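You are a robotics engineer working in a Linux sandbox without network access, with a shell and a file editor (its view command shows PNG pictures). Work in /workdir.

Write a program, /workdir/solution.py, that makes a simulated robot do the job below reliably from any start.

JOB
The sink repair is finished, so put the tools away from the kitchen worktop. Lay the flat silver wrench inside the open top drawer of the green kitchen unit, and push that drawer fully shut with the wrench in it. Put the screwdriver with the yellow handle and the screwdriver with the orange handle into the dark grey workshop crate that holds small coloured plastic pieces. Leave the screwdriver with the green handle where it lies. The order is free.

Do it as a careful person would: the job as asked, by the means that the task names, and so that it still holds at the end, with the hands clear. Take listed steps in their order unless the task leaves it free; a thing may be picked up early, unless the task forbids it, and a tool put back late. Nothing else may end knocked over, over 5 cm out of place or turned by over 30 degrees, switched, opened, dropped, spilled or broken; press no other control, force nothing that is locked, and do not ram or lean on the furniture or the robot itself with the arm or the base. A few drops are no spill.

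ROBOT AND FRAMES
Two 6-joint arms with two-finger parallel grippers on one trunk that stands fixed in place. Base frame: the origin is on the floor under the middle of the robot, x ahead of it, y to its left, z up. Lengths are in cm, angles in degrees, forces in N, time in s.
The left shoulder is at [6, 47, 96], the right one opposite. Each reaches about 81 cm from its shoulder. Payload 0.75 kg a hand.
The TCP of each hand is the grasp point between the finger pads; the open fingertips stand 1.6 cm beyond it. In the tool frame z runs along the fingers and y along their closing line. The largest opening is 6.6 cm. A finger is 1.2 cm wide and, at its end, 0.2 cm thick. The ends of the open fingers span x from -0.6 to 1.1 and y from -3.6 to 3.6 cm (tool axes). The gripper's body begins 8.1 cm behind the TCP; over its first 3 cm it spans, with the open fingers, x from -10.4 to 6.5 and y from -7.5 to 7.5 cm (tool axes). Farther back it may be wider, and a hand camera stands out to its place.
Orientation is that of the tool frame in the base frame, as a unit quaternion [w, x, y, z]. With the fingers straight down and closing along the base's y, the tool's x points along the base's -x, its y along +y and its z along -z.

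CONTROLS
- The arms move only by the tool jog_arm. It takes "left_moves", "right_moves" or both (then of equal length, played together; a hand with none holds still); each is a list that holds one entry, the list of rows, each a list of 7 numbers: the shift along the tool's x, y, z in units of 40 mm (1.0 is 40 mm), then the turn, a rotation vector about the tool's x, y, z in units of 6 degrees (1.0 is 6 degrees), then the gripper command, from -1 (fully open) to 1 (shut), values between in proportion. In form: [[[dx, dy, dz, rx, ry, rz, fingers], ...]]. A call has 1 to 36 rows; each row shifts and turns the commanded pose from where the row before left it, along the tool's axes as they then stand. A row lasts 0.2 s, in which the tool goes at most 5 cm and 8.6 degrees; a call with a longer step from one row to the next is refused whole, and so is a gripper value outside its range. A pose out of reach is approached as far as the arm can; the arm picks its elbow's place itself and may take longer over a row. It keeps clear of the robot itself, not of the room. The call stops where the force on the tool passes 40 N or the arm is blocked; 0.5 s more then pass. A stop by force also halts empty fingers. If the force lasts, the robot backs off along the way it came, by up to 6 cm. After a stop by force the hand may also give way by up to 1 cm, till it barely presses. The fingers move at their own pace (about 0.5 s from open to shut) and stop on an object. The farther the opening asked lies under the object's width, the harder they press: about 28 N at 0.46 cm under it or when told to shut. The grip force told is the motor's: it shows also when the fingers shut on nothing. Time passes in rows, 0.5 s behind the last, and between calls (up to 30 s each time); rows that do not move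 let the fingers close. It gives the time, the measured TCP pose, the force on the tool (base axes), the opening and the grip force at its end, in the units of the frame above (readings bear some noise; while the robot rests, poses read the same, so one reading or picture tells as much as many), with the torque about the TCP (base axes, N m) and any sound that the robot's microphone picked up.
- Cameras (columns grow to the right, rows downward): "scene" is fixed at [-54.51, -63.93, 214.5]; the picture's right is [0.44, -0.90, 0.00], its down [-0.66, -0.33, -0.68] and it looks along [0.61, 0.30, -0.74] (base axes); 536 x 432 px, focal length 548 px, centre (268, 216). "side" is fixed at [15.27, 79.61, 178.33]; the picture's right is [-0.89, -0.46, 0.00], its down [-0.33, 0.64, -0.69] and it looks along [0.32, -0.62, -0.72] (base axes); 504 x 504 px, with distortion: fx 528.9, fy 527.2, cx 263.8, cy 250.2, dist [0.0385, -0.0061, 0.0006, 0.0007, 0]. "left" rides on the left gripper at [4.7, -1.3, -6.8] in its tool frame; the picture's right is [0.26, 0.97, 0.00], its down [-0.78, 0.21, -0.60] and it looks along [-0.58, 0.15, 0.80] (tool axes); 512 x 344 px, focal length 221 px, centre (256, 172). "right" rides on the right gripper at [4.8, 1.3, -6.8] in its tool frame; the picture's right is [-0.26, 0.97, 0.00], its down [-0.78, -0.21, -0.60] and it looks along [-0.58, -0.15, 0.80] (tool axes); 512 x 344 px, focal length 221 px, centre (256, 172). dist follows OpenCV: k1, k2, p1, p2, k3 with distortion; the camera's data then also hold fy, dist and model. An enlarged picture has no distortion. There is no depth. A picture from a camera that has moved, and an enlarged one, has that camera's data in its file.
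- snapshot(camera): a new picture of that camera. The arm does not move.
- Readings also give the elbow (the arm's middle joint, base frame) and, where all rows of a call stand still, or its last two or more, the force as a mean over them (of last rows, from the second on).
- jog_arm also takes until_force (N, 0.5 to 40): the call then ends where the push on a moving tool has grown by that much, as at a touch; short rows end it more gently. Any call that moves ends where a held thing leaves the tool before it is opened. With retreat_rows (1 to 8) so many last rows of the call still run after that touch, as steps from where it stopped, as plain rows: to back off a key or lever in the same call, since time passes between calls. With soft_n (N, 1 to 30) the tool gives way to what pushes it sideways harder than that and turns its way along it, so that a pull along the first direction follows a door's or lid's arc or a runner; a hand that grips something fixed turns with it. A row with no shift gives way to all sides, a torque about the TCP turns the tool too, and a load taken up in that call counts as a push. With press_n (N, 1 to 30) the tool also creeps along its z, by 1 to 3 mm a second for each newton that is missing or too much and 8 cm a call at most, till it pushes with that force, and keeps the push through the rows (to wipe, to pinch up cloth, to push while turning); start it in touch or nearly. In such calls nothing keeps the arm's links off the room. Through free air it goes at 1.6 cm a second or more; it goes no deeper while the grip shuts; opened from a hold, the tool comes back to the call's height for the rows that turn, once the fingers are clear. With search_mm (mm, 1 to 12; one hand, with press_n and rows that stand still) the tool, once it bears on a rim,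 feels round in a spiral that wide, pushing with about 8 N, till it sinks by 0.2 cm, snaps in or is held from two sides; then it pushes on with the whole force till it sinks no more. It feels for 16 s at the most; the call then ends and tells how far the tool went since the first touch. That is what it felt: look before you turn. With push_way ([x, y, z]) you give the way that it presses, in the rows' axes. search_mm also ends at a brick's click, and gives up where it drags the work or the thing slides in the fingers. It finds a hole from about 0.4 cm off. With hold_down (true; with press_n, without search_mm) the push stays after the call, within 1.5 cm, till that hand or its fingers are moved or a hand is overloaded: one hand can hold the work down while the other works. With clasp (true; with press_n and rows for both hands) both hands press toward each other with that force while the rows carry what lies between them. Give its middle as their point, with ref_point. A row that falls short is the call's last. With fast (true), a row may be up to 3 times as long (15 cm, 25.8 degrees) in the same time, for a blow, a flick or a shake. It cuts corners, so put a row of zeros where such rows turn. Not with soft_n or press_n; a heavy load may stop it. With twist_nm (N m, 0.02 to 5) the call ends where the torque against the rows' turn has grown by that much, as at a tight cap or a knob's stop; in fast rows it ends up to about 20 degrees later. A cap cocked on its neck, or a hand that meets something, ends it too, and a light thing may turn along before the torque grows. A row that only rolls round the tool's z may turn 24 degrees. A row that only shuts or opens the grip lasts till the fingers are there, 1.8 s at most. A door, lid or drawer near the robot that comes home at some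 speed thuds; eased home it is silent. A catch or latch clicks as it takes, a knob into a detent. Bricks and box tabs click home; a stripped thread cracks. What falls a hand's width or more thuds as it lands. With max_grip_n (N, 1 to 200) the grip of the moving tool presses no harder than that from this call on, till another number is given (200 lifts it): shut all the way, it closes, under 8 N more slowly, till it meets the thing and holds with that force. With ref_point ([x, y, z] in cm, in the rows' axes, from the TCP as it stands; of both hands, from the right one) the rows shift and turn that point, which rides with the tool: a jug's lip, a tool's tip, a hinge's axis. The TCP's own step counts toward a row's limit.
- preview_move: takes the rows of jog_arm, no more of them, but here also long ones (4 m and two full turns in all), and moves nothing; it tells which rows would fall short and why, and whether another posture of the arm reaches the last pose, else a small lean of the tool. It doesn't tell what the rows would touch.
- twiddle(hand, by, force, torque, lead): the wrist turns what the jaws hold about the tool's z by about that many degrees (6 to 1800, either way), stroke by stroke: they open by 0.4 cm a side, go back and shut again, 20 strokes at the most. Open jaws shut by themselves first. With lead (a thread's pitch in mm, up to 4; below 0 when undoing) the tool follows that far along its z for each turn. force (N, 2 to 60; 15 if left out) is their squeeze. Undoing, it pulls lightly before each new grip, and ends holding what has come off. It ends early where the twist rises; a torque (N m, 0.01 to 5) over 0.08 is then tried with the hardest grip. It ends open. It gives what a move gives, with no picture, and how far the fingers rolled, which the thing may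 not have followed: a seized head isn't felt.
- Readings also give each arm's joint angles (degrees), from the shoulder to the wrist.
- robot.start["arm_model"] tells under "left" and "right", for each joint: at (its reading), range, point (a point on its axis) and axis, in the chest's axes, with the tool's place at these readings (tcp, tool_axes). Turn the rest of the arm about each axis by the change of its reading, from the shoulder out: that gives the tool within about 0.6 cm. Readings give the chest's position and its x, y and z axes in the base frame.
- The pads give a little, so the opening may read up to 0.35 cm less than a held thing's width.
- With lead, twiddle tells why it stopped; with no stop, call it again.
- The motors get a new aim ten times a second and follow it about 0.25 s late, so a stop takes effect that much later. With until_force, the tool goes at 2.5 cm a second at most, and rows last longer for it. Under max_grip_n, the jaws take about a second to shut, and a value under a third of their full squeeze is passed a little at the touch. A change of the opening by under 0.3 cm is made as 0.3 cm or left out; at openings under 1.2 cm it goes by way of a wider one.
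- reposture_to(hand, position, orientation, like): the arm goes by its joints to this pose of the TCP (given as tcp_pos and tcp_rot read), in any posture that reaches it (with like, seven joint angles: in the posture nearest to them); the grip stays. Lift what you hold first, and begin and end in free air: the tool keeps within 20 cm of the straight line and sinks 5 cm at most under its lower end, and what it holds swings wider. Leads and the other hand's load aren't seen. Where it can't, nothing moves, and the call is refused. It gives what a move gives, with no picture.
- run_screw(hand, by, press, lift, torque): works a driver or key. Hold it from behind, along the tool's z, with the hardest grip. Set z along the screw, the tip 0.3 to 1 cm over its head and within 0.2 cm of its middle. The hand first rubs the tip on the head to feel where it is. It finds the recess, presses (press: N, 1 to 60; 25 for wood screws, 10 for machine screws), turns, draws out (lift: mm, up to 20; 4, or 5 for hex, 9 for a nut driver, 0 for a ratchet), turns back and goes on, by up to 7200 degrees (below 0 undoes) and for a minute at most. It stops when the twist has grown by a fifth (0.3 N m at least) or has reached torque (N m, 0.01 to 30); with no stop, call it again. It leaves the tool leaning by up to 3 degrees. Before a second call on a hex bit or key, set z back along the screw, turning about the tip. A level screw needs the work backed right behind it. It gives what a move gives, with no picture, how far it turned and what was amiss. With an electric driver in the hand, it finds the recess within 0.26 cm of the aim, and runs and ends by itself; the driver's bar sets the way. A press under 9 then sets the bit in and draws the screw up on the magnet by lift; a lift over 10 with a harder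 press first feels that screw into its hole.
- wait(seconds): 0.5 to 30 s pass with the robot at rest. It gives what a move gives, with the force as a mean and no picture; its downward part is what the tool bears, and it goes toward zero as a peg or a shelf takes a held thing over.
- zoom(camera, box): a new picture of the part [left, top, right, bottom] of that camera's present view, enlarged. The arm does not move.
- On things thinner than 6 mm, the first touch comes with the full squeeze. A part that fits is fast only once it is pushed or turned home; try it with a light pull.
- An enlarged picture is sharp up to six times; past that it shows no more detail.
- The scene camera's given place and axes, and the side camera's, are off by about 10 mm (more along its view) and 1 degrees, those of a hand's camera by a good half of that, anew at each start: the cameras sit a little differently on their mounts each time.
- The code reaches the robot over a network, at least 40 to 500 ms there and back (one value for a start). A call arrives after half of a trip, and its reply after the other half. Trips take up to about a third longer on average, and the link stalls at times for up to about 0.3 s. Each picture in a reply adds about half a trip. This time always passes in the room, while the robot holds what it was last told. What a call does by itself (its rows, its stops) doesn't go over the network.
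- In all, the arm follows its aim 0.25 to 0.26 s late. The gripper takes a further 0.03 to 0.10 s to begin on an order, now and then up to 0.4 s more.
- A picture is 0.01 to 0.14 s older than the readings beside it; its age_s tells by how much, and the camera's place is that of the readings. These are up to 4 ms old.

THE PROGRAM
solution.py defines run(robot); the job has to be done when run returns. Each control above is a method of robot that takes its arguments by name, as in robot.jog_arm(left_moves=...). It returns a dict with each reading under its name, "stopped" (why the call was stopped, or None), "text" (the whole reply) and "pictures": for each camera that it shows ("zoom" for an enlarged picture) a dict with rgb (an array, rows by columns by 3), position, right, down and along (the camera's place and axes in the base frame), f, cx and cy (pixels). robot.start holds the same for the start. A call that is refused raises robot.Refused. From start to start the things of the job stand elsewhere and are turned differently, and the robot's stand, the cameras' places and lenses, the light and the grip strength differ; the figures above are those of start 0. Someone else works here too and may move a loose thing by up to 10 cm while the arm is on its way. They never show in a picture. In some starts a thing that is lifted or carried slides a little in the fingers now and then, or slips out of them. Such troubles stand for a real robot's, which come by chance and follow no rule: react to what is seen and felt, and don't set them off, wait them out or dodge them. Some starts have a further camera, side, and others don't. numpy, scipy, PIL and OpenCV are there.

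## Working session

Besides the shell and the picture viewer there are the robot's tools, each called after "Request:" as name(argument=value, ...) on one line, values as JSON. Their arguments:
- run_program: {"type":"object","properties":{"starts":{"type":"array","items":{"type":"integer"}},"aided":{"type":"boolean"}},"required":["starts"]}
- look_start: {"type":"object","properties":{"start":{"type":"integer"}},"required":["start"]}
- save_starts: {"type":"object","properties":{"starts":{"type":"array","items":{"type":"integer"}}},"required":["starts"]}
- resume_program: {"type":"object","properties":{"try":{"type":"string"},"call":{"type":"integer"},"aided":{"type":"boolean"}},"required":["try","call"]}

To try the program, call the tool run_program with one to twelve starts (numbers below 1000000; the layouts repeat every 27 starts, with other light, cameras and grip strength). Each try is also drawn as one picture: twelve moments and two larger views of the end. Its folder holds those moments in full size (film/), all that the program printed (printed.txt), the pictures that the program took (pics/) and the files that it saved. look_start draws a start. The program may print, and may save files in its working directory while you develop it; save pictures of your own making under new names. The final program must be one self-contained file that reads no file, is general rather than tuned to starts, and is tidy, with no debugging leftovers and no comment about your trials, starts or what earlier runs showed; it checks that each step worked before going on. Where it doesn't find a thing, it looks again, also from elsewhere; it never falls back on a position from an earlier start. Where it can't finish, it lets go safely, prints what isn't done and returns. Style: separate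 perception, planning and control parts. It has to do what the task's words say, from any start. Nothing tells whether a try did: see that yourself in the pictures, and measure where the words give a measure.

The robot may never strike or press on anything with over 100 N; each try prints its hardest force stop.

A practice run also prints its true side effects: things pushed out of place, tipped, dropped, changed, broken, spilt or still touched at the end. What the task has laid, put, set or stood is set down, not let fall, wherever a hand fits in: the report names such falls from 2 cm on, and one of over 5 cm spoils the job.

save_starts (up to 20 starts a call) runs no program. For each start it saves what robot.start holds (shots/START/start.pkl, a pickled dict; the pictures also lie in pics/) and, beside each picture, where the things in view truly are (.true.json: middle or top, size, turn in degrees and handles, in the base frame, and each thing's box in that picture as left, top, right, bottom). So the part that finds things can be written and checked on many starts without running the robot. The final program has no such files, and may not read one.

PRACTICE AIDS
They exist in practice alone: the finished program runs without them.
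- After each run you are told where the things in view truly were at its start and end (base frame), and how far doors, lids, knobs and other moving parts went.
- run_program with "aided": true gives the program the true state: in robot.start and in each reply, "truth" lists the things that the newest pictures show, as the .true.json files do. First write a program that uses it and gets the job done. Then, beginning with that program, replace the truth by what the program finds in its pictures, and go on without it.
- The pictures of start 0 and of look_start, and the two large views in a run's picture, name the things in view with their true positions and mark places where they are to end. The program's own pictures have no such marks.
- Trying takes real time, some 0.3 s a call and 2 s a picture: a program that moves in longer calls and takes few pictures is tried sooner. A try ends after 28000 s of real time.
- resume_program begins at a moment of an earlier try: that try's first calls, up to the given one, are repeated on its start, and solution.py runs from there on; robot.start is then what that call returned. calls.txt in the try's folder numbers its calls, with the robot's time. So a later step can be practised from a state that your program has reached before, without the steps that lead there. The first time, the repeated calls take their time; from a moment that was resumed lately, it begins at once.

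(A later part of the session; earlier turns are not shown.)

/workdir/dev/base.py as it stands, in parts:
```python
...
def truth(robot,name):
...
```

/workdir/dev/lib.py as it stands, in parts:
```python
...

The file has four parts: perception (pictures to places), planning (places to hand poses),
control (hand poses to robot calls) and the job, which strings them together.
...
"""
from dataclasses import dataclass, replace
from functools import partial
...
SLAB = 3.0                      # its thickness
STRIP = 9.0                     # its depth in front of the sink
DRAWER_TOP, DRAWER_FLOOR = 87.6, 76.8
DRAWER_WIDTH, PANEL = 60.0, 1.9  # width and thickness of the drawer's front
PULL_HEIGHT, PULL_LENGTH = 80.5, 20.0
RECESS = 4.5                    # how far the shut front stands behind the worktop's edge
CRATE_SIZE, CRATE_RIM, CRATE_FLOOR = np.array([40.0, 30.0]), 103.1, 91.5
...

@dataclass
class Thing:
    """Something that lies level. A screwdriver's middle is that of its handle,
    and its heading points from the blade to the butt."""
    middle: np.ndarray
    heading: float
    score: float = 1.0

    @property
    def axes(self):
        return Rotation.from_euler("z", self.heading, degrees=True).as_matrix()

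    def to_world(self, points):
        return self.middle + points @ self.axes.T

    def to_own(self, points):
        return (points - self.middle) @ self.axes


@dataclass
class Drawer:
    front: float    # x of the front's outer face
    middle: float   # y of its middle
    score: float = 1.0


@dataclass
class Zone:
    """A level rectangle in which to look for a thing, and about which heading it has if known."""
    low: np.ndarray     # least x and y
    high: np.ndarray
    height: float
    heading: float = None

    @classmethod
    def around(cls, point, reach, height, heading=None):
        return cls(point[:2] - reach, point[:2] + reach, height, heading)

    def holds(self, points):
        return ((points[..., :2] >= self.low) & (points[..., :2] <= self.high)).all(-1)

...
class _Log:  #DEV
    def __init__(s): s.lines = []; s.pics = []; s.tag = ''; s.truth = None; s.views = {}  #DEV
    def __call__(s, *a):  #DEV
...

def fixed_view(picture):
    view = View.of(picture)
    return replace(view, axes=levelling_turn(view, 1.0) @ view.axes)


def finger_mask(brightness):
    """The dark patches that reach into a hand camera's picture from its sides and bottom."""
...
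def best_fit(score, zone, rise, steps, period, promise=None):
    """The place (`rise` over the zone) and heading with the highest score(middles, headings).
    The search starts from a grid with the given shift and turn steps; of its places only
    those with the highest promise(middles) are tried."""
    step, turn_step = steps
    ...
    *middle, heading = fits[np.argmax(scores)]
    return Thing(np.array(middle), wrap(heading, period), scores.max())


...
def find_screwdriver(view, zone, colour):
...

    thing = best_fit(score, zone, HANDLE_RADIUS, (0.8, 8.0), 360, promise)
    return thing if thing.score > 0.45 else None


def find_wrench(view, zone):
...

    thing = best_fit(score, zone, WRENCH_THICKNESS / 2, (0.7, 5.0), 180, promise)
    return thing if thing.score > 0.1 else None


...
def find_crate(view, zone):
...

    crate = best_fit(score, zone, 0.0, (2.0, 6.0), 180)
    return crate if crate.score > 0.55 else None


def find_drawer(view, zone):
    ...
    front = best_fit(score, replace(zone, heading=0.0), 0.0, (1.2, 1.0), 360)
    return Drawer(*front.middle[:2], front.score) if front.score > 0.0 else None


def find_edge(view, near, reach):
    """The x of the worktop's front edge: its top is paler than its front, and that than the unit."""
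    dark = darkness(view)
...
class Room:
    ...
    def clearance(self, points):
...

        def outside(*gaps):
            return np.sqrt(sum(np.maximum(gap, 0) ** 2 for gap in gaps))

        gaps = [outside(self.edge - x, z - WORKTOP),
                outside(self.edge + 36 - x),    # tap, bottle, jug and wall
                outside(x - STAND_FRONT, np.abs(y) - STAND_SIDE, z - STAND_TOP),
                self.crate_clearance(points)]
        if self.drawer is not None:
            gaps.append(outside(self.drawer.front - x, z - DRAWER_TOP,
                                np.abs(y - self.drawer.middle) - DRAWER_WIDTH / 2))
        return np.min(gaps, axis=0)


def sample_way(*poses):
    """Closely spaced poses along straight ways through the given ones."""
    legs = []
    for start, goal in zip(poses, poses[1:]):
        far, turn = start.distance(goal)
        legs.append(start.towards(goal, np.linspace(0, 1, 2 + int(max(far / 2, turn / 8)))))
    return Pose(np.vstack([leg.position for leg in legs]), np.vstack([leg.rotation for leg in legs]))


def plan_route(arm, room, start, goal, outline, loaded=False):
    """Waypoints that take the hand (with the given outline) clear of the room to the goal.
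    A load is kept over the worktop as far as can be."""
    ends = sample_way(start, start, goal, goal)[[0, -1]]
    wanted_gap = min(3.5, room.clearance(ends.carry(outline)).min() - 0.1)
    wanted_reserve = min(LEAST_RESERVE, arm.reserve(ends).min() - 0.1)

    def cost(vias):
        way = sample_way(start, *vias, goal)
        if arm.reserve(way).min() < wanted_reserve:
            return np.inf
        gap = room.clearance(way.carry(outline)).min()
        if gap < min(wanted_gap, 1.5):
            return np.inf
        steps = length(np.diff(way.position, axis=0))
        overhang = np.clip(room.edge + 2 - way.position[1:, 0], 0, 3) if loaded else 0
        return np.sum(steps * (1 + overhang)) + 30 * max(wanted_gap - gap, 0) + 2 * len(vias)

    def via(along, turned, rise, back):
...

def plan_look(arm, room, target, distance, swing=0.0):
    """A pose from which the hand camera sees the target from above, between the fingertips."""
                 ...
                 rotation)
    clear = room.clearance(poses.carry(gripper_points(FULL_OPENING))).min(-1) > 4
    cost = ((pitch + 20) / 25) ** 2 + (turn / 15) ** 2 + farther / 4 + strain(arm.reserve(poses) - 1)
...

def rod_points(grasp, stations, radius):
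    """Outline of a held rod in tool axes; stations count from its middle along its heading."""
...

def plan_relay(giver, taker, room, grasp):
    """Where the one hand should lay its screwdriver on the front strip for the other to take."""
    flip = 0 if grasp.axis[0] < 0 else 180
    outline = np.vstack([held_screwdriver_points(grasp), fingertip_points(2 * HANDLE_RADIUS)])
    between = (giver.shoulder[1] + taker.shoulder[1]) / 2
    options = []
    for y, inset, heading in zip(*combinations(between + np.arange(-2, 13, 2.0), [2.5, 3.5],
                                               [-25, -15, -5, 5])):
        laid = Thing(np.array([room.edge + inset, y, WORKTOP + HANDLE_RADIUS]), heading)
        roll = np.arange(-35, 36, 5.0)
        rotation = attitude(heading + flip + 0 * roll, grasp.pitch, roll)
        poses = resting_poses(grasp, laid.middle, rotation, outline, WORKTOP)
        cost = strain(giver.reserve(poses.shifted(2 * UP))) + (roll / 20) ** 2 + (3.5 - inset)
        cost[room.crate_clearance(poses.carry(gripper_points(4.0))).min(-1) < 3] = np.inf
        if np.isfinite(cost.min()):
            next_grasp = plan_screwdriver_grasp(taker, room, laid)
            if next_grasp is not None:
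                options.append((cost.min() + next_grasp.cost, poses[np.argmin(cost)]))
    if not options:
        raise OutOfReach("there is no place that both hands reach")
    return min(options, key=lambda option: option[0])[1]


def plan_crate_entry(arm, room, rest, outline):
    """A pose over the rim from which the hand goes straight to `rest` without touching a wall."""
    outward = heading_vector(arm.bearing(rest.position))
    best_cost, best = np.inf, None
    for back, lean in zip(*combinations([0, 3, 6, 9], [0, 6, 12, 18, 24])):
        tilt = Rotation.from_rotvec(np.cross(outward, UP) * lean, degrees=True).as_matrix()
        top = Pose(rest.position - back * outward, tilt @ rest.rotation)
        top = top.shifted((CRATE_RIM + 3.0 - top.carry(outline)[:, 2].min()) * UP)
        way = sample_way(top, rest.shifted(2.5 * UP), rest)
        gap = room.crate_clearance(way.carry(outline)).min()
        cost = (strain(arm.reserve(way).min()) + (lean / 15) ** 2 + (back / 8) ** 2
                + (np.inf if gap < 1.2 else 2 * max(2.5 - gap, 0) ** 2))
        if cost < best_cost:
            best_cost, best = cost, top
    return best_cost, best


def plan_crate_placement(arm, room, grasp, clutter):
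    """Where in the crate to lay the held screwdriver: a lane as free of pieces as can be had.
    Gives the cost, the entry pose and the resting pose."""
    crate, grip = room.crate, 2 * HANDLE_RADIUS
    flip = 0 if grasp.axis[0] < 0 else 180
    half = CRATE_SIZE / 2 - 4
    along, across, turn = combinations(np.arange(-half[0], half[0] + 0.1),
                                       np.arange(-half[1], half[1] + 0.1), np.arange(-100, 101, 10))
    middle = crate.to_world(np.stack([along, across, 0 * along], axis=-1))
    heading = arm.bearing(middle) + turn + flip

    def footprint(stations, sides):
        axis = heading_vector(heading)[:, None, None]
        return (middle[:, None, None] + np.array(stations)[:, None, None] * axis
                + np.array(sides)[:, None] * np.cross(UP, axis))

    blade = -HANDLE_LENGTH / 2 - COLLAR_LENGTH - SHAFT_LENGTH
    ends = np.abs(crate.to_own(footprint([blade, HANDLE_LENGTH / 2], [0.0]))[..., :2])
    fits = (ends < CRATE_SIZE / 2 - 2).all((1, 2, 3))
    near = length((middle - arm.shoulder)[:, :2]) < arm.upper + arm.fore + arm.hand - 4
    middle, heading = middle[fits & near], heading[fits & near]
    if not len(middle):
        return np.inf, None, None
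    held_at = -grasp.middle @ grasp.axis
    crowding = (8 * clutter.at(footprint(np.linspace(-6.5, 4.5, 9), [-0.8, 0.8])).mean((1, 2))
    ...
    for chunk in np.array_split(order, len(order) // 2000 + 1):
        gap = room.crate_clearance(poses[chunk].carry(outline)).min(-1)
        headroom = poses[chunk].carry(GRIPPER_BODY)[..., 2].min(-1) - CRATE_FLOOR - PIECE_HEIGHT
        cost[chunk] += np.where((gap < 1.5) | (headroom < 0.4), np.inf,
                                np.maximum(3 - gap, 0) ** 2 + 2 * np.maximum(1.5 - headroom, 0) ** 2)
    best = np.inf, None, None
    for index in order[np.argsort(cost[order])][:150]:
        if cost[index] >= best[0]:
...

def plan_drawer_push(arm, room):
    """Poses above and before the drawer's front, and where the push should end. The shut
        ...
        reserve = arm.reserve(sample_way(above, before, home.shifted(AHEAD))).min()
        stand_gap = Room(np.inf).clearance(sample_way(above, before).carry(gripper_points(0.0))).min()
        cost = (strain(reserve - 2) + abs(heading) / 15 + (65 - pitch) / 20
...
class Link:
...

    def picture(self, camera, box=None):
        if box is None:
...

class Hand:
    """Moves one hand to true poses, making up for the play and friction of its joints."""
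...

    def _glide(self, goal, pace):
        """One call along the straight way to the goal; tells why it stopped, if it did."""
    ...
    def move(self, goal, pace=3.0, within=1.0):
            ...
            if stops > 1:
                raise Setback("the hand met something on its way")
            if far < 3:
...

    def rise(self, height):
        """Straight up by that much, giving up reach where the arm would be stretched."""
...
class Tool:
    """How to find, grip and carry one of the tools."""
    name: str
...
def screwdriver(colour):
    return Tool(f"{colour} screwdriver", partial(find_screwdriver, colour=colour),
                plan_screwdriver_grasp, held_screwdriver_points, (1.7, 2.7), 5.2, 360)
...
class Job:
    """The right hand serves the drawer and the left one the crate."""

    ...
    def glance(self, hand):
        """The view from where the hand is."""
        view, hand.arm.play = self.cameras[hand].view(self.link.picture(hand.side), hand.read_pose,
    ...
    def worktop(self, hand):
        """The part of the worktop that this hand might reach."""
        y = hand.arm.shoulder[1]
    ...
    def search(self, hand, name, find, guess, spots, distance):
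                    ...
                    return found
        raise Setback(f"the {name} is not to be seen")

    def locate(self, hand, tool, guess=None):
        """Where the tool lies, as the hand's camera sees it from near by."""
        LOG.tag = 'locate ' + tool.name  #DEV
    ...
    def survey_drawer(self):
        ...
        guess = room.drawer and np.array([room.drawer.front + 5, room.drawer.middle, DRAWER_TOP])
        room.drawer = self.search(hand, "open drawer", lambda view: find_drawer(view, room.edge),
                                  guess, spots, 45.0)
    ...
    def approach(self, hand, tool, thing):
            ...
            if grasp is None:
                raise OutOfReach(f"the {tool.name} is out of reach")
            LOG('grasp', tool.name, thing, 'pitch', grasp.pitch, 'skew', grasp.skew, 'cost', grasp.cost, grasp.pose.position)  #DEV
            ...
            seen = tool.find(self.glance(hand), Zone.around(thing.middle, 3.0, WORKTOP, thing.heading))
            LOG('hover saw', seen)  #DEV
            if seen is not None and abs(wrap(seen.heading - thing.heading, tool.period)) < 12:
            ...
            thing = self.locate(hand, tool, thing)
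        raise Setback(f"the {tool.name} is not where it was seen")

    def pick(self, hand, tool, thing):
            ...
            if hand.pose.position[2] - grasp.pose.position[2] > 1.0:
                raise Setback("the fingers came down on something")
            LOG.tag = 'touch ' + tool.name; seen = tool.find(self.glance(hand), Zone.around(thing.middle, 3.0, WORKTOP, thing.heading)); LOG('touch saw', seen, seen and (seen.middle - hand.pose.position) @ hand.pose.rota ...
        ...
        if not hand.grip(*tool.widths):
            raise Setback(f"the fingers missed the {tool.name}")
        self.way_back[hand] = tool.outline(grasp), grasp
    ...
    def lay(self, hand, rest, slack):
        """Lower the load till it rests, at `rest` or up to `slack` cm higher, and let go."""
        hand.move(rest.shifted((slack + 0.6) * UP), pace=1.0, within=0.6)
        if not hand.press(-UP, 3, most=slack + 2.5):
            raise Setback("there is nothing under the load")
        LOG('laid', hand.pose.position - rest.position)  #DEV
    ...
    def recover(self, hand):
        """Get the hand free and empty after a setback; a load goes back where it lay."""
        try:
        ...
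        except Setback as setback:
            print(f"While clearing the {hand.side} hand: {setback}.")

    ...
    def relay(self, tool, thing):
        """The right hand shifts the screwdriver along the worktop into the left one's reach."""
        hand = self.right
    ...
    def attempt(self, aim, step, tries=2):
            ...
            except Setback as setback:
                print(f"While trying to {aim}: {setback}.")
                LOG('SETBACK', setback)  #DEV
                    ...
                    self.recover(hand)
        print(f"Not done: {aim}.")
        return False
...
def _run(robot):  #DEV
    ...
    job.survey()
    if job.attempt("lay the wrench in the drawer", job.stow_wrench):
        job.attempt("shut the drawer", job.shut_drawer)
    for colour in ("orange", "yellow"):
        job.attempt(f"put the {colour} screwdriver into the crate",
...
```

```bash
cd /workdir && python3 - <<'E'
import re
# ---------------- head
p='dev/src/00_head.py'; t=open(p).read()
t=t.replace("STRIP = 9.0                     # its depth in front of the sink\n","LANE = 5.0                      # from its edge to the middle of the strip before the sink\n")
t=t.replace("DRAWER_WIDTH, PANEL = 60.0, 1.9  # width and thickness of the drawer's front\n","DRAWER_WIDTH, PANEL = 60.0, 1.9  # width and thickness of the drawer's front\nDRAWER_WALL = 3.5               # from the drawer's outside to its inside\n")
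t=t.replace("    middle: float   # y of its middle\n    score: float = 1.0\n","    middle: float   # y of its middle\n")
open(p,'w').write(t)

# ---------------- views
p='dev/src/10_views.py'; t=open(p).read()
t=t.replace('''def fixed_view(picture):
    view = View.of(picture)
    return replace(view, axes=levelling_turn(view, 1.0) @ view.axes)


''','')
open(p,'w').write(t)

# ---------------- finders
p='dev/src/12_finders.py'; t=open(p).read()
t=t.replace('''    """The place (`rise` over the zone) and heading with the highest score(middles, headings).
    The search starts from a grid with the given shift and turn steps; of its places only
    those with the highest promise(middles) are tried."""''','''    """The place (`rise` over the zone) and heading with the highest score(middles, headings),
    or None if that is poor; less is asked of a thing whose heading was known. The search starts
    from a grid with the given shift and turn steps, or from its most promising places."""''')
t=t.replace('''    return Thing(np.array(middle), wrap(heading, period), scores.max())
''','''    LOG.best = scores.max()  #DEV
    if scores.max() < (0.62 if zone.heading is None else 0.45):
        return None
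    return Thing(np.array(middle), wrap(heading, period), scores.max())
''')
t=t.replace('''    thing = best_fit(score, zone, HANDLE_RADIUS, (0.8, 8.0), 360, promise)
    return thing if thing.score > 0.45 else None
''','''    return best_fit(score, zone, HANDLE_RADIUS, (0.8, 8.0), 360, promise)
''').replace('''    thing = best_fit(score, zone, WRENCH_THICKNESS / 2, (0.7, 5.0), 180, promise)
    return thing if thing.score > 0.1 else None
''','''    return best_fit(score, zone, WRENCH_THICKNESS / 2, (0.7, 5.0), 180, promise)
''').replace('''    crate = best_fit(score, zone, 0.0, (2.0, 6.0), 180)
    return crate if crate.score > 0.55 else None
''','''    return best_fit(score, zone, 0.0, (2.0, 6.0), 180)
''').replace("    return Drawer(*front.middle[:2], front.score) if front.score > 0.0 else None\n","    return front and Drawer(*front.middle[:2])\n")
t=t.replace('''    """The x of the worktop's front edge: its top is paler than its front, and that than the unit."""''','''    """The x of the worktop's front edge, and how clearly it shows: the worktop's top is paler
    than its front, and that than the unit."""''')
open(p,'w').write(t)

# ---------------- planning
p='dev/src/20_planning.py'; t=open(p).read()
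a=t.index('@dataclass\nclass Room'); b=t.index('def plan_look')
t=t[:a]+'''def outside(*gaps):
    """Distance from a box, given how far a point is beyond it along each axis."""
    return np.sqrt(sum(np.maximum(gap, 0) ** 2 for gap in gaps))


@dataclass
class Room:
    """What the hands must stay clear of."""
    edge: float                 # x of the worktop's front edge
    crate: Thing = None
    drawer: Drawer = None       # while it is open

    def depth_in_crate(self, points):
        """How far within the crate's walls points are, seen from above; negative outside."""
        if self.crate is None:
            return np.full(points.shape[:-1], -np.inf)
        beyond = np.abs(self.crate.to_own(points)[..., :2]) - CRATE_SIZE / 2
        return np.maximum(-beyond.max(-1), 0) - length(np.maximum(beyond, 0))

    def depth_in_drawer(self, points):
        if self.drawer is None:
            return np.full(points.shape[:-1], -np.inf)
        return np.minimum(points[..., 0] - self.drawer.front,
                          DRAWER_WIDTH / 2 - np.abs(points[..., 1] - self.drawer.middle))

    def wall_gaps(self, points):
        """Distances from the walls of the crate and the drawer, and from the worktop."""
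        x, z = points[..., 0], points[..., 2]
        return np.array([
            outside(np.abs(self.depth_in_crate(points) - 0.4) - 0.4, z - CRATE_RIM),
            outside(np.abs(self.depth_in_drawer(points) - DRAWER_WALL / 2) - DRAWER_WALL / 2, z - DRAWER_TOP),
            outside(self.edge - x, z - WORKTOP)])

    def wall_gap(self, points, floor):
        """Least distance of each set of points from all that rises above this floor."""
        gaps = self.wall_gaps(points).min(-1)
        return gaps[0] if floor >= WORKTOP else gaps.min(0)

    def gaps(self, points):
        """Distances from each of the obstacles."""
        x, y, z = np.moveaxis(points, -1, 0)
        return np.array([*self.wall_gaps(points),
                         outside(-self.depth_in_drawer(points), z - DRAWER_FLOOR),
                         outside(self.edge + 36 - x),   # tap, bottle, jug and wall
                         outside(x - STAND_FRONT, np.abs(y) - STAND_SIDE, z - STAND_TOP)])

    def hazard(self, points):
        """How bad it is to lose a load over these places: it may end on the floor or in the sink."""
        caught = (self.depth_in_crate(points) > 3) | (self.depth_in_drawer(points) > 6)
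        astray = ramp(np.abs(points[..., 0] - self.edge - LANE), 1, 4)
        return np.where(caught & (points[..., 0] < self.edge) | (self.depth_in_crate(points) > 3), 1.0,
                        4 * astray + 0.25 * np.maximum(points[..., 2] - WORKTOP - 5, 0))


def sample_way(*poses):
    """Closely spaced poses along straight ways through the given ones."""
    legs = []
    for start, goal in zip(poses, poses[1:]):
        far, turn = start.distance(goal)
        legs.append(start.towards(goal, np.linspace(0, 1, 2 + int(max(far / 2, turn / 8)))))
    return Pose(np.vstack([leg.position for leg in legs]), np.vstack([leg.rotation for leg in legs]))


def detours(arm, start, goal):
    """Lists of waypoints that lead over or round what may stand between two poses."""
    def via(along, turned, rise, back):
        place = start.position + along * (goal.position - start.position)
        place[2] = max(start.position[2], goal.position[2]) + rise
        return Pose(place - back * heading_vector(arm.bearing(place)),
                    start.towards(goal, [turned]).rotation[0])

    routes = [[via(*choice)] for choice in zip(*combinations(
        [0, 0.25, 0.5, 0.75, 1], [0, 0.5, 1], [0, 4, 9], [-4, 0, 4, 9]))]
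    for rise, back, pitch in zip(*combinations([0, 5, 12], [0, 6, 14], [20, 40])):
        first, last, middle = via(0, 0, rise, back), via(1, 1, rise, back), via(0.5, 0, rise, back)
        neutral = Pose(middle.position, attitude(arm.bearing(middle.position), pitch))
        routes += [[neutral], [first, last], [first, neutral, last]]
    return routes


def lane_routes(room, start, goal):
    """Lists of waypoints that lead low along the worktop's front strip, then up to the goal."""
    low = max(start.position[2], WORKTOP + 5)
    routes = []
    for inset, along, turned in zip(*combinations([LANE, LANE - 1.5, LANE - 3], np.linspace(0, 1, 6), [0, 0.5, 1])):
        x, y = room.edge + inset, start.position[1] + along * (goal.position[1] - start.position[1])
        rotations = start.towards(goal, [turned * along, turned]).rotation
        routes.append([Pose(np.array([x, start.position[1], low]), start.rotation),
                       Pose(np.array([x, y, low]), rotations[0]),
                       Pose(np.array([x, y, max(low, goal.position[2])]), rotations[1])])
    return routes


def plan_route(arm, room, start, goal, outline, loaded=False):
    """Waypoints that take the hand (with the given outline) clear of the room to the goal.
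    A load is kept low over the worktop as far as can be."""
    def least_gaps(poses):
        return room.gaps(poses.carry(outline)).min((1, 2))

    ends = start.towards(goal, [0, 1])
    wanted_gaps = np.minimum(least_gaps(ends) - 0.1, 3.5)
    wanted_reserve = min(LEAST_RESERVE, arm.reserve(ends).min() - 0.1)

    def effort(way):
        steps = length(np.diff(way.position, axis=0))
        return steps @ (1 + loaded * room.hazard(way.position[1:]))

    routes = [[]] + (lane_routes(room, start, goal) if loaded else []) + detours(arm, start, goal)
    best_cost, best = np.inf, None
    for vias in routes:
        way = sample_way(start, *vias, goal)
        cost = effort(way) + 2 * len(vias)
        if cost >= best_cost or arm.reserve(way).min() < wanted_reserve:
            continue
        gaps = least_gaps(way)
        cost += 30 * np.maximum(wanted_gaps - gaps, 0).max()
        if cost < best_cost and (gaps >= np.minimum(wanted_gaps, 1.5)).all():
            best_cost, best = cost, vias + [goal]
        if not loaded and best_cost < start.distance(goal)[0] + 2:
            break
    if best is None:
        raise OutOfReach("there is no clear way for the hand")
    return best


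def plan_rest(arm, pitch=15, heading=0):
    """A pose high before the arm's shoulder, clear of everything."""
    rotation = attitude(heading, pitch)
    wrist = arm.shoulder + [22.0, 0.0, 40.0]
    return Pose(wrist + arm.hand * rotation[:, 2], rotation)


'''+t[b:]
t=t.replace('''        caught = (self.depth_in_crate(points) > 3) | (self.depth_in_drawer(points) > 6)
        astray = ramp(np.abs(points[..., 0] - self.edge - LANE), 1, 4)
        return np.where(caught & (points[..., 0] < self.edge) | (self.depth_in_crate(points) > 3), 1.0,
                        4 * astray + 0.25 * np.maximum(points[..., 2] - WORKTOP - 5, 0))
''','''        inset, height = points[..., 0] - self.edge, points[..., 2] - WORKTOP
        caught = (self.depth_in_crate(points) > 3) | (self.depth_in_drawer(points) > 6) & (inset < LANE - 2)
        return np.where(caught, 1.0, 4 * ramp(np.abs(inset - LANE), 1, 4) + 0.25 * np.maximum(height - 5, 0))
''')
t=t.replace("clear = room.clearance(poses.carry(gripper_points(FULL_OPENING))).min(-1) > 4","clear = room.gaps(poses.carry(gripper_points(FULL_OPENING))).min((0, 2)) > 4")
a=t.index('@dataclass\nclass Grasp'); b=t.index('def rod_points')
t=t[:a]+'''@dataclass
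class Grasp:
    pose: Pose          # fingertips on the ground, astride the thing
    hover: Pose         # just above that
    pitch: float        # lean of the fingers along the thing
    skew: float         # how far the closing fingers have to turn the thing
    axis: np.ndarray    # the held thing's heading, in tool axes
    middle: np.ndarray  # its middle, in tool axes
    cost: float


def choose_grasp(arm, room, thing, section, candidates, cost):
    """The cheapest of the candidates (flip, skew, pitch, roll, offset along the thing) that the
    arm reaches clear of all walls. `section` is the thing's width and thickness."""
    flip, skew, pitch, roll, offset = candidates
    width, thickness = section
    rotation = attitude(thing.heading + flip + skew, pitch, roll)
    fingers = rotation[..., 2]
    above = -(fingertip_points(width) @ rotation[:, 2].T).min(0) - thickness / 2
    depth = above / -fingers[:, 2]
    held = thing.middle + offset[:, None] * heading_vector(thing.heading)
    poses = Pose(held - depth[:, None] * fingers, rotation)
    hovers = poses.shifted(4.0 * UP - 1.3 * heading_vector(thing.heading + flip + skew))
    cost = cost + strain(np.minimum(arm.reserve(poses), arm.reserve(hovers) + 0.5))
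    order = np.argsort(cost)[:np.isfinite(cost).sum()]
    outline = gripper_points(FULL_OPENING)
    for chunk in np.array_split(order, len(order) // 500 + 1):
        gaps = [room.wall_gap(places[chunk].carry(outline), thing.middle[2]) for places in (poses, hovers)]
        for index in chunk[np.minimum(*gaps) > 1.8]:
            lean = np.radians(pitch[index])
            axis = np.array([-np.cos(lean), 0.0, np.sin(lean)]) * np.cos(np.radians(flip[index]))
            return Grasp(poses[index], hovers[index], pitch[index], skew[index], axis,
                         depth[index] * UP - offset[index] * axis, cost[index])
    return None


def plan_wrench_grasp(arm, room, wrench):
    """The thin wrench needs both fingertips down, so the hand hardly rolls."""
    candidates = flip, skew, pitch, roll, offset = combinations(
        [0, 180], np.arange(-60, 61, 5), np.arange(0, 44, 3), [-6, -3, 0, 3, 6], np.arange(-3, 4))
    turn = wrap(wrench.heading + flip + skew - arm.bearing(wrench.middle))
    tips = wrench.middle[0] + offset * heading_vector(wrench.heading)[0]
    on_ground = (tips > room.edge + 1.5) | (wrench.middle[2] < WORKTOP)
    cost = ((skew / 8) ** 2 + (roll / 3) ** 2 + (pitch / 25) ** 2 + (offset / 1.2) ** 2
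            + (turn / 90) ** 2 + np.where((np.abs(turn) < 125) & on_ground, 0, np.inf))
    return choose_grasp(arm, room, wrench, (WRENCH_WIDTH, WRENCH_THICKNESS), candidates, cost)


def plan_screwdriver_grasp(arm, room, screwdriver):
    """Fingers on the handle and over the worktop, leaning as the reach into the crate asks."""
    candidates = flip, skew, pitch, roll, offset = combinations(
        [0, 180], np.arange(-40, 41, 4), np.arange(0, 43, 3), np.arange(-18, 19, 3),
        np.arange(-2, 3.1, 0.5))
    turn = wrap(screwdriver.heading + flip + skew - arm.bearing(screwdriver.middle))
    tips = (screwdriver.middle[0] + offset * heading_vector(screwdriver.heading)[0]
            + np.tan(np.radians(pitch)) * heading_vector(screwdriver.heading + flip)[:, 0])
    cost = ((skew / 9) ** 2 + (roll / 8) ** 2 + ((pitch - 30) / 12) ** 2 + (offset / 2) ** 2
            + np.maximum(room.edge + 2.5 - tips, 0) ** 2
            + np.where((np.abs(turn) < 125) & (tips > room.edge + 1.2), 0, np.inf))
    return choose_grasp(arm, room, screwdriver, [2 * HANDLE_RADIUS] * 2, candidates, cost)


'''+t[b:]
a=t.index('def plan_relay'); b=t.index('def plan_crate_placement')
t=t[:a]+'''def plan_relay(giver, taker, room, grasp):
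    """Where the one hand should lay its screwdriver on the front strip for the other to take."""
    flip = 0 if grasp.axis[0] < 0 else 180
    outline = np.vstack([held_screwdriver_points(grasp), fingertip_points(2 * HANDLE_RADIUS)])
    between = (giver.shoulder[1] + taker.shoulder[1]) / 2
    roll = np.arange(-35, 36, 5.0)
    options = []
    for y, inset, heading in zip(*combinations(between + np.arange(-2, 15, 2.0), [2.5, 3.2, 4.0], [-10, 0, 10])):
        laid = Thing(np.array([room.edge + inset, y, WORKTOP + HANDLE_RADIUS]), heading)
        poses = resting_poses(grasp, laid.middle, attitude(heading + flip, grasp.pitch, roll), outline, WORKTOP)
        cost = strain(giver.reserve(poses.shifted(2.5 * UP))) + (roll / 20) ** 2 + 2 * (4.0 - inset) ** 2
        cost[room.wall_gap(poses.carry(gripper_points(4.0)), WORKTOP) < 3] = np.inf
        options.append((cost.min(), laid, poses[np.argmin(cost)]))
    best_cost, best = np.inf, None
    for cost, laid, pose in sorted(options, key=lambda option: option[0]):
        next_grasp = plan_screwdriver_grasp(taker, room, laid) if cost < best_cost else None
        if next_grasp is not None and cost + next_grasp.cost < best_cost:
            best_cost, best = cost + next_grasp.cost, pose
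    if best is None:
        raise OutOfReach("there is no place that both hands reach")
    return best


def plan_crate_entry(arm, room, rest, outline):
    """A pose over the rim from which the hand goes straight to `rest` without touching a wall."""
    outward = heading_vector(arm.bearing(rest.position))
    best_cost, best = np.inf, None
    for back, lean in zip(*combinations([0, 3, 6, 9], [0, 6, 12, 18, 24])):
        tilt = Rotation.from_rotvec(np.cross(outward, UP) * lean, degrees=True).as_matrix()
        top = Pose(rest.position - back * outward, tilt @ rest.rotation)
        top = top.shifted((CRATE_RIM + 3.8 - top.carry(outline)[:, 2].min()) * UP)
        way = sample_way(top, rest.shifted(3 * UP), rest)
        gap = room.wall_gap(way.carry(outline), CRATE_FLOOR).min()
        cost = (strain(arm.reserve(way).min()) + (lean / 15) ** 2 + (back / 8) ** 2
                + (np.inf if gap < 1.2 else 2 * max(3 - gap, 0) ** 2))
        if cost < best_cost:
            best_cost, best = cost, top
    return best_cost, best


'''+t[b:]
t=t.replace('''    """Where in the crate to lay the held screwdriver: a lane as free of pieces as can be had.
    Gives the cost, the entry pose and the resting pose."""''','''    """Poses over the crate and on its floor, with the screwdriver as clear of the pieces
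    as can be had."""''')
t=t.replace('''        return (middle[:, None, None] + np.array(stations)[:, None, None] * axis
                + np.array(sides)[:, None] * np.cross(UP, axis))
''','''        return crate.to_own(middle[:, None, None] + np.array(stations)[:, None, None] * axis
                            + np.array(sides)[:, None] * np.cross(UP, axis))
''').replace("ends = np.abs(crate.to_own(footprint([blade, HANDLE_LENGTH / 2], [0.0]))[..., :2])","ends = np.abs(footprint([blade, HANDLE_LENGTH / 2], [0.0])[..., :2])")
t=t.replace('''    if not len(middle):
        return np.inf, None, None
''','''    if not len(middle):
        raise OutOfReach("the crate is out of reach")
''').replace("gap = room.crate_clearance(poses[chunk].carry(outline)).min(-1)","gap = room.wall_gap(poses[chunk].carry(outline), CRATE_FLOOR)")
t=t.replace("np.maximum(3 - gap, 0) ** 2 + 2 * np.maximum(1.5 - headroom","np.maximum(3.5 - gap, 0) ** 2 + 2 * np.maximum(1.5 - headroom")
a=t.index('    best = np.inf, None, None\n'); b=t.index('def plan_drawer_push')
t=t[:a]+'''    best_cost, best = np.inf, None
    for index in order[np.argsort(cost[order])][:150]:
        if cost[index] >= best_cost:
            break
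        entry_cost, entry = plan_crate_entry(arm, room, poses[index], outline)
        if cost[index] + entry_cost < best_cost:
            best_cost, best = cost[index] + entry_cost, (entry, poses[index])
    if best is None:
        raise OutOfReach("there is no place in the crate that the hand reaches")
    LOG('crate placement', best_cost, best[0].position, best[1].position, arm.reserve(best[0]), arm.reserve(best[1]))  #DEV
    return best


def plan_drawer_placement(arm, room, grasp):
    """Poses over the drawer and on its floor, with the wrench well inside it."""
    drawer = room.drawer
    heading, ahead, aside = combinations(np.arange(-130, 131, 10), np.arange(-4, 5, 2.0), np.arange(-16, 17, 4.0))
    middle = np.stack([(drawer.front + DRAWER_WALL + room.edge) / 2 + ahead, drawer.middle + aside, 0 * aside], axis=-1)
    low_parts = np.vstack([held_wrench_points(grasp), fingertip_points(WRENCH_WIDTH)])
    rests = resting_poses(grasp, middle, attitude(heading, grasp.pitch), low_parts, DRAWER_FLOOR)
    tops = rests.shifted((WORKTOP + 4 - DRAWER_FLOOR) * UP)
    outline = np.vstack([low_parts, gripper_points(WRENCH_WIDTH + 1)])
    gap = np.min([room.wall_gap(rests.shifted(rise * UP).carry(outline), DRAWER_FLOOR)
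                  for rise in (0, 4, 8, 12)], axis=0)
    cost = (strain(np.minimum(arm.reserve(rests), arm.reserve(tops)) - 1)
            + np.where(gap < 2.5, np.inf, np.maximum(5.5 - gap, 0) ** 2)
            + length(middle - grasp.pose.position * [1, 1, 0]) / 15
            + ((heading - heading_of(grasp.pose.rotation @ -AHEAD)) / 100) ** 2
            + (wrap(heading - arm.bearing(middle)) / 90) ** 2)
    best = np.argmin(cost)
    if not np.isfinite(cost[best]):
        raise OutOfReach("the drawer is out of reach")
    LOG('drawer placement', cost[best], heading[best], middle[best], gap[best])  #DEV
    return tops[best], rests[best]


'''+t[b:]
t=t.replace("stand_gap = Room(np.inf).clearance(sample_way(above, before).carry(gripper_points(0.0))).min()","stand_gap = Room(np.inf).gaps(sample_way(above, before).carry(gripper_points(0.0))).min()")
open(p,'w').write(t)

# ---------------- control
p='dev/src/30_control.py'; t=open(p).read()
a=t.index('    def picture(self'); b=t.index('class Hand:')
t=t[:a]+'''    def picture(self, camera):
        return LOG.pic(self.robot.snapshot(camera=camera), self.readings)["pictures"][camera]  #DEV
        return self.robot.snapshot(camera=camera)["pictures"][camera]


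'''+t[b:]
a=t.index('    def _glide'); b=t.index('    def rise')
t=t[:a]+'''    def follow(self, route, pace):
        """Go through the poses without a halt, at `pace` cm a row; tells whether nothing stopped it."""
        poses = [self.read_pose] + [Pose(pose.position - SAG, pose.rotation @ self.arm.play.T) for pose in route]
        steps = []
        for start, goal in zip(poses, poses[1:]):
            far, turn = start.distance(goal)
            way = start.towards(goal, np.linspace(0, 1, 2 + int(max(far / pace, turn / min(7.0, 3 * pace)))))
            before = np.swapaxes(way.rotation[:-1], 1, 2)
            shifts = (before @ np.diff(way.position, axis=0)[..., None])[..., 0]
            turns = Rotation.from_matrix(before @ way.rotation[1:]).as_rotvec(degrees=True)
            steps += list(np.hstack([shifts / self.SHIFT_UNIT, turns / self.TURN_UNIT]))
        return not any(self._jog(steps[first:first + self.MOST_ROWS])
                       for first in range(0, len(steps), self.MOST_ROWS))

    def move(self, goal, pace=3.0, within=1.0):
        """Go straight to the goal, and close in till it is near enough."""
        stops = 0
        for _ in range(6):
            far, turn = self.pose.distance(goal)
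            if far < within and turn < 3.0:
                return
            if stops > 2:
                raise Setback("the hand met something on its way")
            stops += not self.follow([goal], pace if far > 3 else min(pace, 1.0))
        far, turn = self.pose.distance(goal)
        if far > within + 1.5 or turn > 8.0:
            raise Setback("the hand did not get to its place")

'''+t[b:]
open(p,'w').write(t)
E
cat > dev/src/40_job.py <<'E'


# ======================================================================================
# The job
# ======================================================================================

@dataclass(frozen=True)
class Tool:
    """How to find, grip and carry one of the tools."""
    name: str
    find: object        # (view, zone) -> Thing or None
    plan_grasp: object  # (arm, room, thing) -> Grasp or None
    outline: object     # grasp -> its points in tool axes
    widths: tuple       # least and greatest opening of a good grip
    opening: float      # with which the fingers come down
    lift: float         # how far it goes straight up before it is carried off
    period: float       # 180 if its two ends need not be told apart


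def screwdriver(colour):
    return Tool(f"{colour} screwdriver", partial(find_screwdriver, colour=colour),
                plan_screwdriver_grasp, held_screwdriver_points, (1.7, 2.7), 5.2, 1.5, 360)


WRENCH = Tool("wrench", find_wrench, plan_wrench_grasp, held_wrench_points, (0.8, 2.5), 4.0, 3.8, 180)


class Job:
    """The right hand serves the drawer and the left one the crate."""

    def __init__(self, robot):
        self.link = Link(robot)
        self.left, self.right = Hand(self.link, "left"), Hand(self.link, "right")
        pictures = robot.start["pictures"]
        self.cameras = {hand: HandCamera(pictures[hand.side]) for hand in (self.left, self.right)}
        scene = View.of(pictures["scene"])
        self.scene_axes = levelling_turn(scene, 1.0) @ scene.axes
        self.scene_error = np.zeros(3)  # places as the scene camera sees them, less the left hand's
        self.room = Room(np.inf)
        self.clutter = None
        self.loads = {}     # for each hand, the tool and the grasp that it took last
        self.laid = set()   # tools that were set down in their places
        self.fallen = set()  # tools that fell into their places

    # ---- looking

    def overview(self):
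        view = View.of(self.link.picture("scene"))
        return replace(view, position=view.position - self.scene_error, axes=self.scene_axes)

    def glance(self, hand):
        """The view from where the hand is."""
        self.open(hand)
        view, hand.arm.play = self.cameras[hand].view(self.link.picture(hand.side), hand.read_pose,
                                                      hand.arm.play, self.room.crate)
        LOG.view(view, hand)  #DEV
        return view

    def look(self, hand, target, distance=31.0, swing=0.0):
        """The view of a target from above; it also tells where the edge is for this hand."""
        self.open(hand)
        self.travel(hand, plan_look(hand.arm, self.room, target, distance, swing))
        view = self.glance(hand)
        edge, clarity = find_edge(view, self.room.edge, 3.5)
        if clarity > 0.45:
            self.room.edge = edge
        return view

    def search(self, hand, name, find, guess, spots, distance):
        """Look at the guess and at each spot, then again from the sides, till `find` tells of something."""
        targets = spots if guess is None else [guess] + spots
        for swing in (0, 35, -35):
            for target in targets:
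                try:
                    found = find(self.look(hand, target, distance, swing))
                except OutOfReach:
                    continue
                LOG('search', name, target, found, LOG.best)  #DEV
                if found is not None:
                    return found
        raise Setback(f"the {name} is not to be seen")

    def worktop(self, hand):
        """The part of the worktop that this hand might reach."""
        y = hand.arm.shoulder[1]
        return Zone(np.array([self.room.edge - 1, y - 72]), np.array([self.room.edge + 33, y + 72]), WORKTOP)

    def locate(self, hand, tool, guess=None):
        """Where the tool lies, as the hand's camera sees it from near by."""
        LOG.tag = 'locate ' + tool.name  #DEV
        room, y = self.room, hand.arm.shoulder[1]
        zones = [self.worktop(hand)]
        spots = [np.array([room.edge + 10, share * y, WORKTOP]) for share in (0.7, 0.3, -0.1, 1.1)]
        if tool is WRENCH:
            low = np.array([room.drawer.front + DRAWER_WALL, room.drawer.middle - DRAWER_WIDTH / 2])
            zones.append(Zone(low, np.array([room.edge + 5, low[1] + DRAWER_WIDTH]), DRAWER_FLOOR))
            spots.insert(1, np.array([room.edge - 8, room.drawer.middle + 8, DRAWER_FLOOR]))

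        def find(view):
            return max(filter(None, (tool.find(view, zone) for zone in zones)),
                       key=lambda thing: thing.score, default=None)

        guess = guess or find(self.overview())
        thing = self.search(hand, tool.name, find, guess and guess.middle, spots, 31.0)
        if guess is None or length(thing.middle - guess.middle) > 6:
            with suppress(OutOfReach):
                thing = find(self.look(hand, thing.middle)) or thing
        return thing

    def survey(self):
        """Find the worktop's edge and the crate, and let each camera see its fingers against the wall."""
        LOG.tag = 'survey'  #DEV
        scene = self.overview()
        edge, clarity = find_edge(scene, 60.0, 25.0)
        for hand in (self.left, self.right):
            if clarity < 0.3:
                edge, clarity = find_edge(self.glance(hand), 60.0, 25.0)
        if clarity < 0.3:
            raise Setback("the worktop is not to be seen")
        self.room.edge = edge
        self.room.crate = find_crate(scene, self.worktop(self.left))
        LOG('survey', edge, clarity, self.room.crate)  #DEV
        for hand in (self.left, self.right):
            self.travel(hand, plan_rest(hand.arm, 58, -25 * np.sign(hand.arm.shoulder[1])))
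            self.glance(hand)
            self.park(hand)

    def survey_drawer(self):
        """Find the open drawer, then look at it again with its nearer end in full view."""
        LOG.tag = 'drawer'  #DEV
        hand, room = self.right, self.room
        y = hand.arm.shoulder[1]
        find = partial(find_drawer, zone=self.before_unit())
        spots = [np.array([room.edge - 18, y + aside, DRAWER_TOP]) for aside in (-13, -33, 7)]
        room.drawer = drawer = self.search(hand, "open drawer", find, None, spots, 45.0)
        target = np.array([drawer.front + 10, drawer.middle + 14, DRAWER_TOP])
        if length(target - spots[0]) > 6:
            room.drawer = find(self.look(hand, target, 45.0)) or drawer
        LOG('drawer', room.drawer)  #DEV

    def before_unit(self):
        """Where the front of an open drawer may be."""
        y = self.right.arm.shoulder[1]
        return Zone(np.array([self.room.edge - 45, y - 60]), np.array([self.room.edge - 6, y + 30]), DRAWER_TOP)

    def survey_crate(self, scenes, tool, thing):
        """The scene camera sees the crate best; a tool that the left hand has just located
        tells how far off that camera is. The hand's own view adds to the map of the pieces."""
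        LOG.tag = 'crate'  #DEV
        hand, room = self.left, self.room
        for scene in scenes:
            twin = tool.find(scene, Zone.around(thing.middle, 4.5, WORKTOP, thing.heading))
            if twin is not None and abs(wrap(twin.heading - thing.heading)) < 8:
                error = twin.middle - thing.middle
                self.scene_error = self.scene_error + error
                scenes = [replace(scene, position=scene.position - error) for scene in scenes]
                break
        sightings = [(scene, find_crate(scene, self.worktop(hand))) for scene in scenes]
        sightings = sorted((pair for pair in sightings if pair[1]), key=lambda pair: pair[1].score)
        LOG('scene error', self.scene_error, [pair[1] for pair in sightings])  #DEV
        if sightings:
            room.crate = sightings[-1][1]
            view = self.look(hand, room.crate.middle - 5 * AHEAD, 38.0)
            crate = find_crate(view, Zone.around(room.crate.middle, 3.0, WORKTOP, room.crate.heading))
            LOG('hand crate', crate)  #DEV
            self.clutter = Clutter(*([(view, crate)] if crate else []), sightings[-1])
            return

        def find(view):
            crate = find_crate(view, self.worktop(hand))
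            return crate and (crate, Clutter((view, crate)))

        spots = [np.array([room.edge + 10, hand.arm.shoulder[1] + aside, WORKTOP]) for aside in (0, -20, 20)]
        room.crate, self.clutter = self.search(hand, "crate", find, None, spots, 42.0)

    def crate_has_moved(self):
        """Tells whether the scene camera sees the crate elsewhere now, and takes note of where."""
        LOG.tag = 'watch'  #DEV
        scene, crate = self.overview(), self.room.crate
        there = find_crate(scene, Zone.around(crate.middle, 1.0, WORKTOP, crate.heading))
        if there is not None and there.score > crate.score - 0.15:
            return False
        now = find_crate(scene, Zone.around(crate.middle, 13.0, WORKTOP))
        LOG('watch', crate, there, now)  #DEV
        if now is None or there is not None and now.score < there.score + 0.12:
            return False
        self.room.crate = replace(now, heading=crate.heading + wrap(now.heading - crate.heading, 180))
        return True

    # ---- moving

    def open(self, hand):
        if not hand.is_open:
            hand.set_opening(FULL_OPENING)

    def travel(self, hand, goal, within=1.0):
        """Take the empty hand clear of everything to the goal."""
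        *vias, _ = plan_route(hand.arm, self.room, hand.pose, goal, gripper_points(hand.opening))
        for pose in vias:
            hand.move(pose, within=1.5)
        hand.move(goal, within=within)

    def carry(self, hand, goal):
        """Take the loaded hand to the goal in one smooth move."""
        tool, grasp = self.loads[hand]
        outline = np.vstack([gripper_points(hand.opening), tool.outline(grasp)])
        for _ in range(3):
            route = plan_route(hand.arm, self.room, hand.pose, goal, outline, loaded=True)
            LOG('carry', *[pose.position for pose in route])  #DEV
            if hand.follow(route, pace=2.5):
                return hand.move(goal, within=1.5)
        raise Setback("the hand met something on its way")

    def park(self, hand):
        rest = plan_rest(hand.arm)
        if hand.pose.distance(rest)[0] > 4:
            self.travel(hand, rest, within=2.0)

    def approach(self, hand, tool, thing):
        """Bring the open hand over the thing and see that it still lies there. The near view
        tells best where it is sideways, but not lengthways."""
        confirmed = False
        for _ in range(5):
            grasp = tool.plan_grasp(hand.arm, self.room, thing)
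            if grasp is None:
                raise OutOfReach(f"the {tool.name} is out of reach")
            LOG('grasp', tool.name, thing, 'pitch', grasp.pitch, 'skew', grasp.skew, 'cost', grasp.cost, grasp.pose.position)  #DEV
            self.travel(hand, grasp.hover, within=0.7)
            LOG.tag = 'hover ' + tool.name  #DEV
            floor = WORKTOP if thing.middle[2] > WORKTOP else DRAWER_FLOOR
            seen = tool.find(self.glance(hand), Zone.around(thing.middle, 3.5, floor, thing.heading))
            LOG('hover saw', seen, seen and thing.to_own(seen.middle), LOG.best)  #DEV
            if seen is not None:
                along, across, _ = thing.to_own(seen.middle)
                turn = wrap(seen.heading - thing.heading, tool.period)
                if abs(across) < 1.8 and abs(turn) < 10 and (confirmed or abs(along) < 2.8):
                    seen.middle -= along * heading_vector(thing.heading + turn)
                    grasp = tool.plan_grasp(hand.arm, self.room, seen) or grasp
                    if hand.pose.distance(grasp.hover)[1] > 15:
                        self.travel(hand, grasp.hover, within=0.7)
                    return grasp
            if confirmed:
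                return grasp
            before, thing = thing, self.locate(hand, tool, thing)
            confirmed = length(thing.middle - before.middle) < 1.2
        raise Setback(f"the {tool.name} is not where it was seen")

    def take(self, hand, tool, grasp, slack=0.0):
        """From the hover, feel for the ground (up to `slack` cm high), grip the tool and lift it."""
        hand.set_opening(tool.opening + abs(grasp.skew) / 20)
        hand.move(grasp.pose.shifted(2.6 * UP), pace=1.0, within=0.5)
        hand.move(grasp.pose.shifted((0.9 + slack) * UP), pace=0.6, within=0.5)
        hand.press(-UP, 3, most=1.8 + slack)
        LOG('touch', hand.pose.position - grasp.pose.position)  #DEV
        if hand.pose.position[2] - grasp.pose.position[2] > 1.2 + slack:
            raise Setback("the fingers came down on something")
        if not hand.grip(*tool.widths):
            raise Setback(f"the fingers missed the {tool.name}")
        LOG('grip', hand.opening)  #DEV
        self.loads[hand] = tool, grasp
        hand.rise(tool.lift)

    def lay(self, hand, rest, slack):
        """Lower the load till it rests, at `rest` or up to `slack` cm higher, and let go."""
        hand.move(rest.shifted((slack + 0.6) * UP), pace=2.0, within=0.6)
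        with suppress(Dropped):     # this near the ground it is as good as laid
            if not hand.press(-UP, 3, most=slack + 2.5):
                raise Setback("there is nothing under the load")
            LOG('laid', hand.pose.position - rest.position)  #DEV
            hand.release(1.0)

    def put(self, hand, tool, entry, rest, slack):
        """Lay the load down in its place, back out, and see that it lies there."""
        grasp = self.loads[hand][1]
        self.lay(hand, rest, slack)
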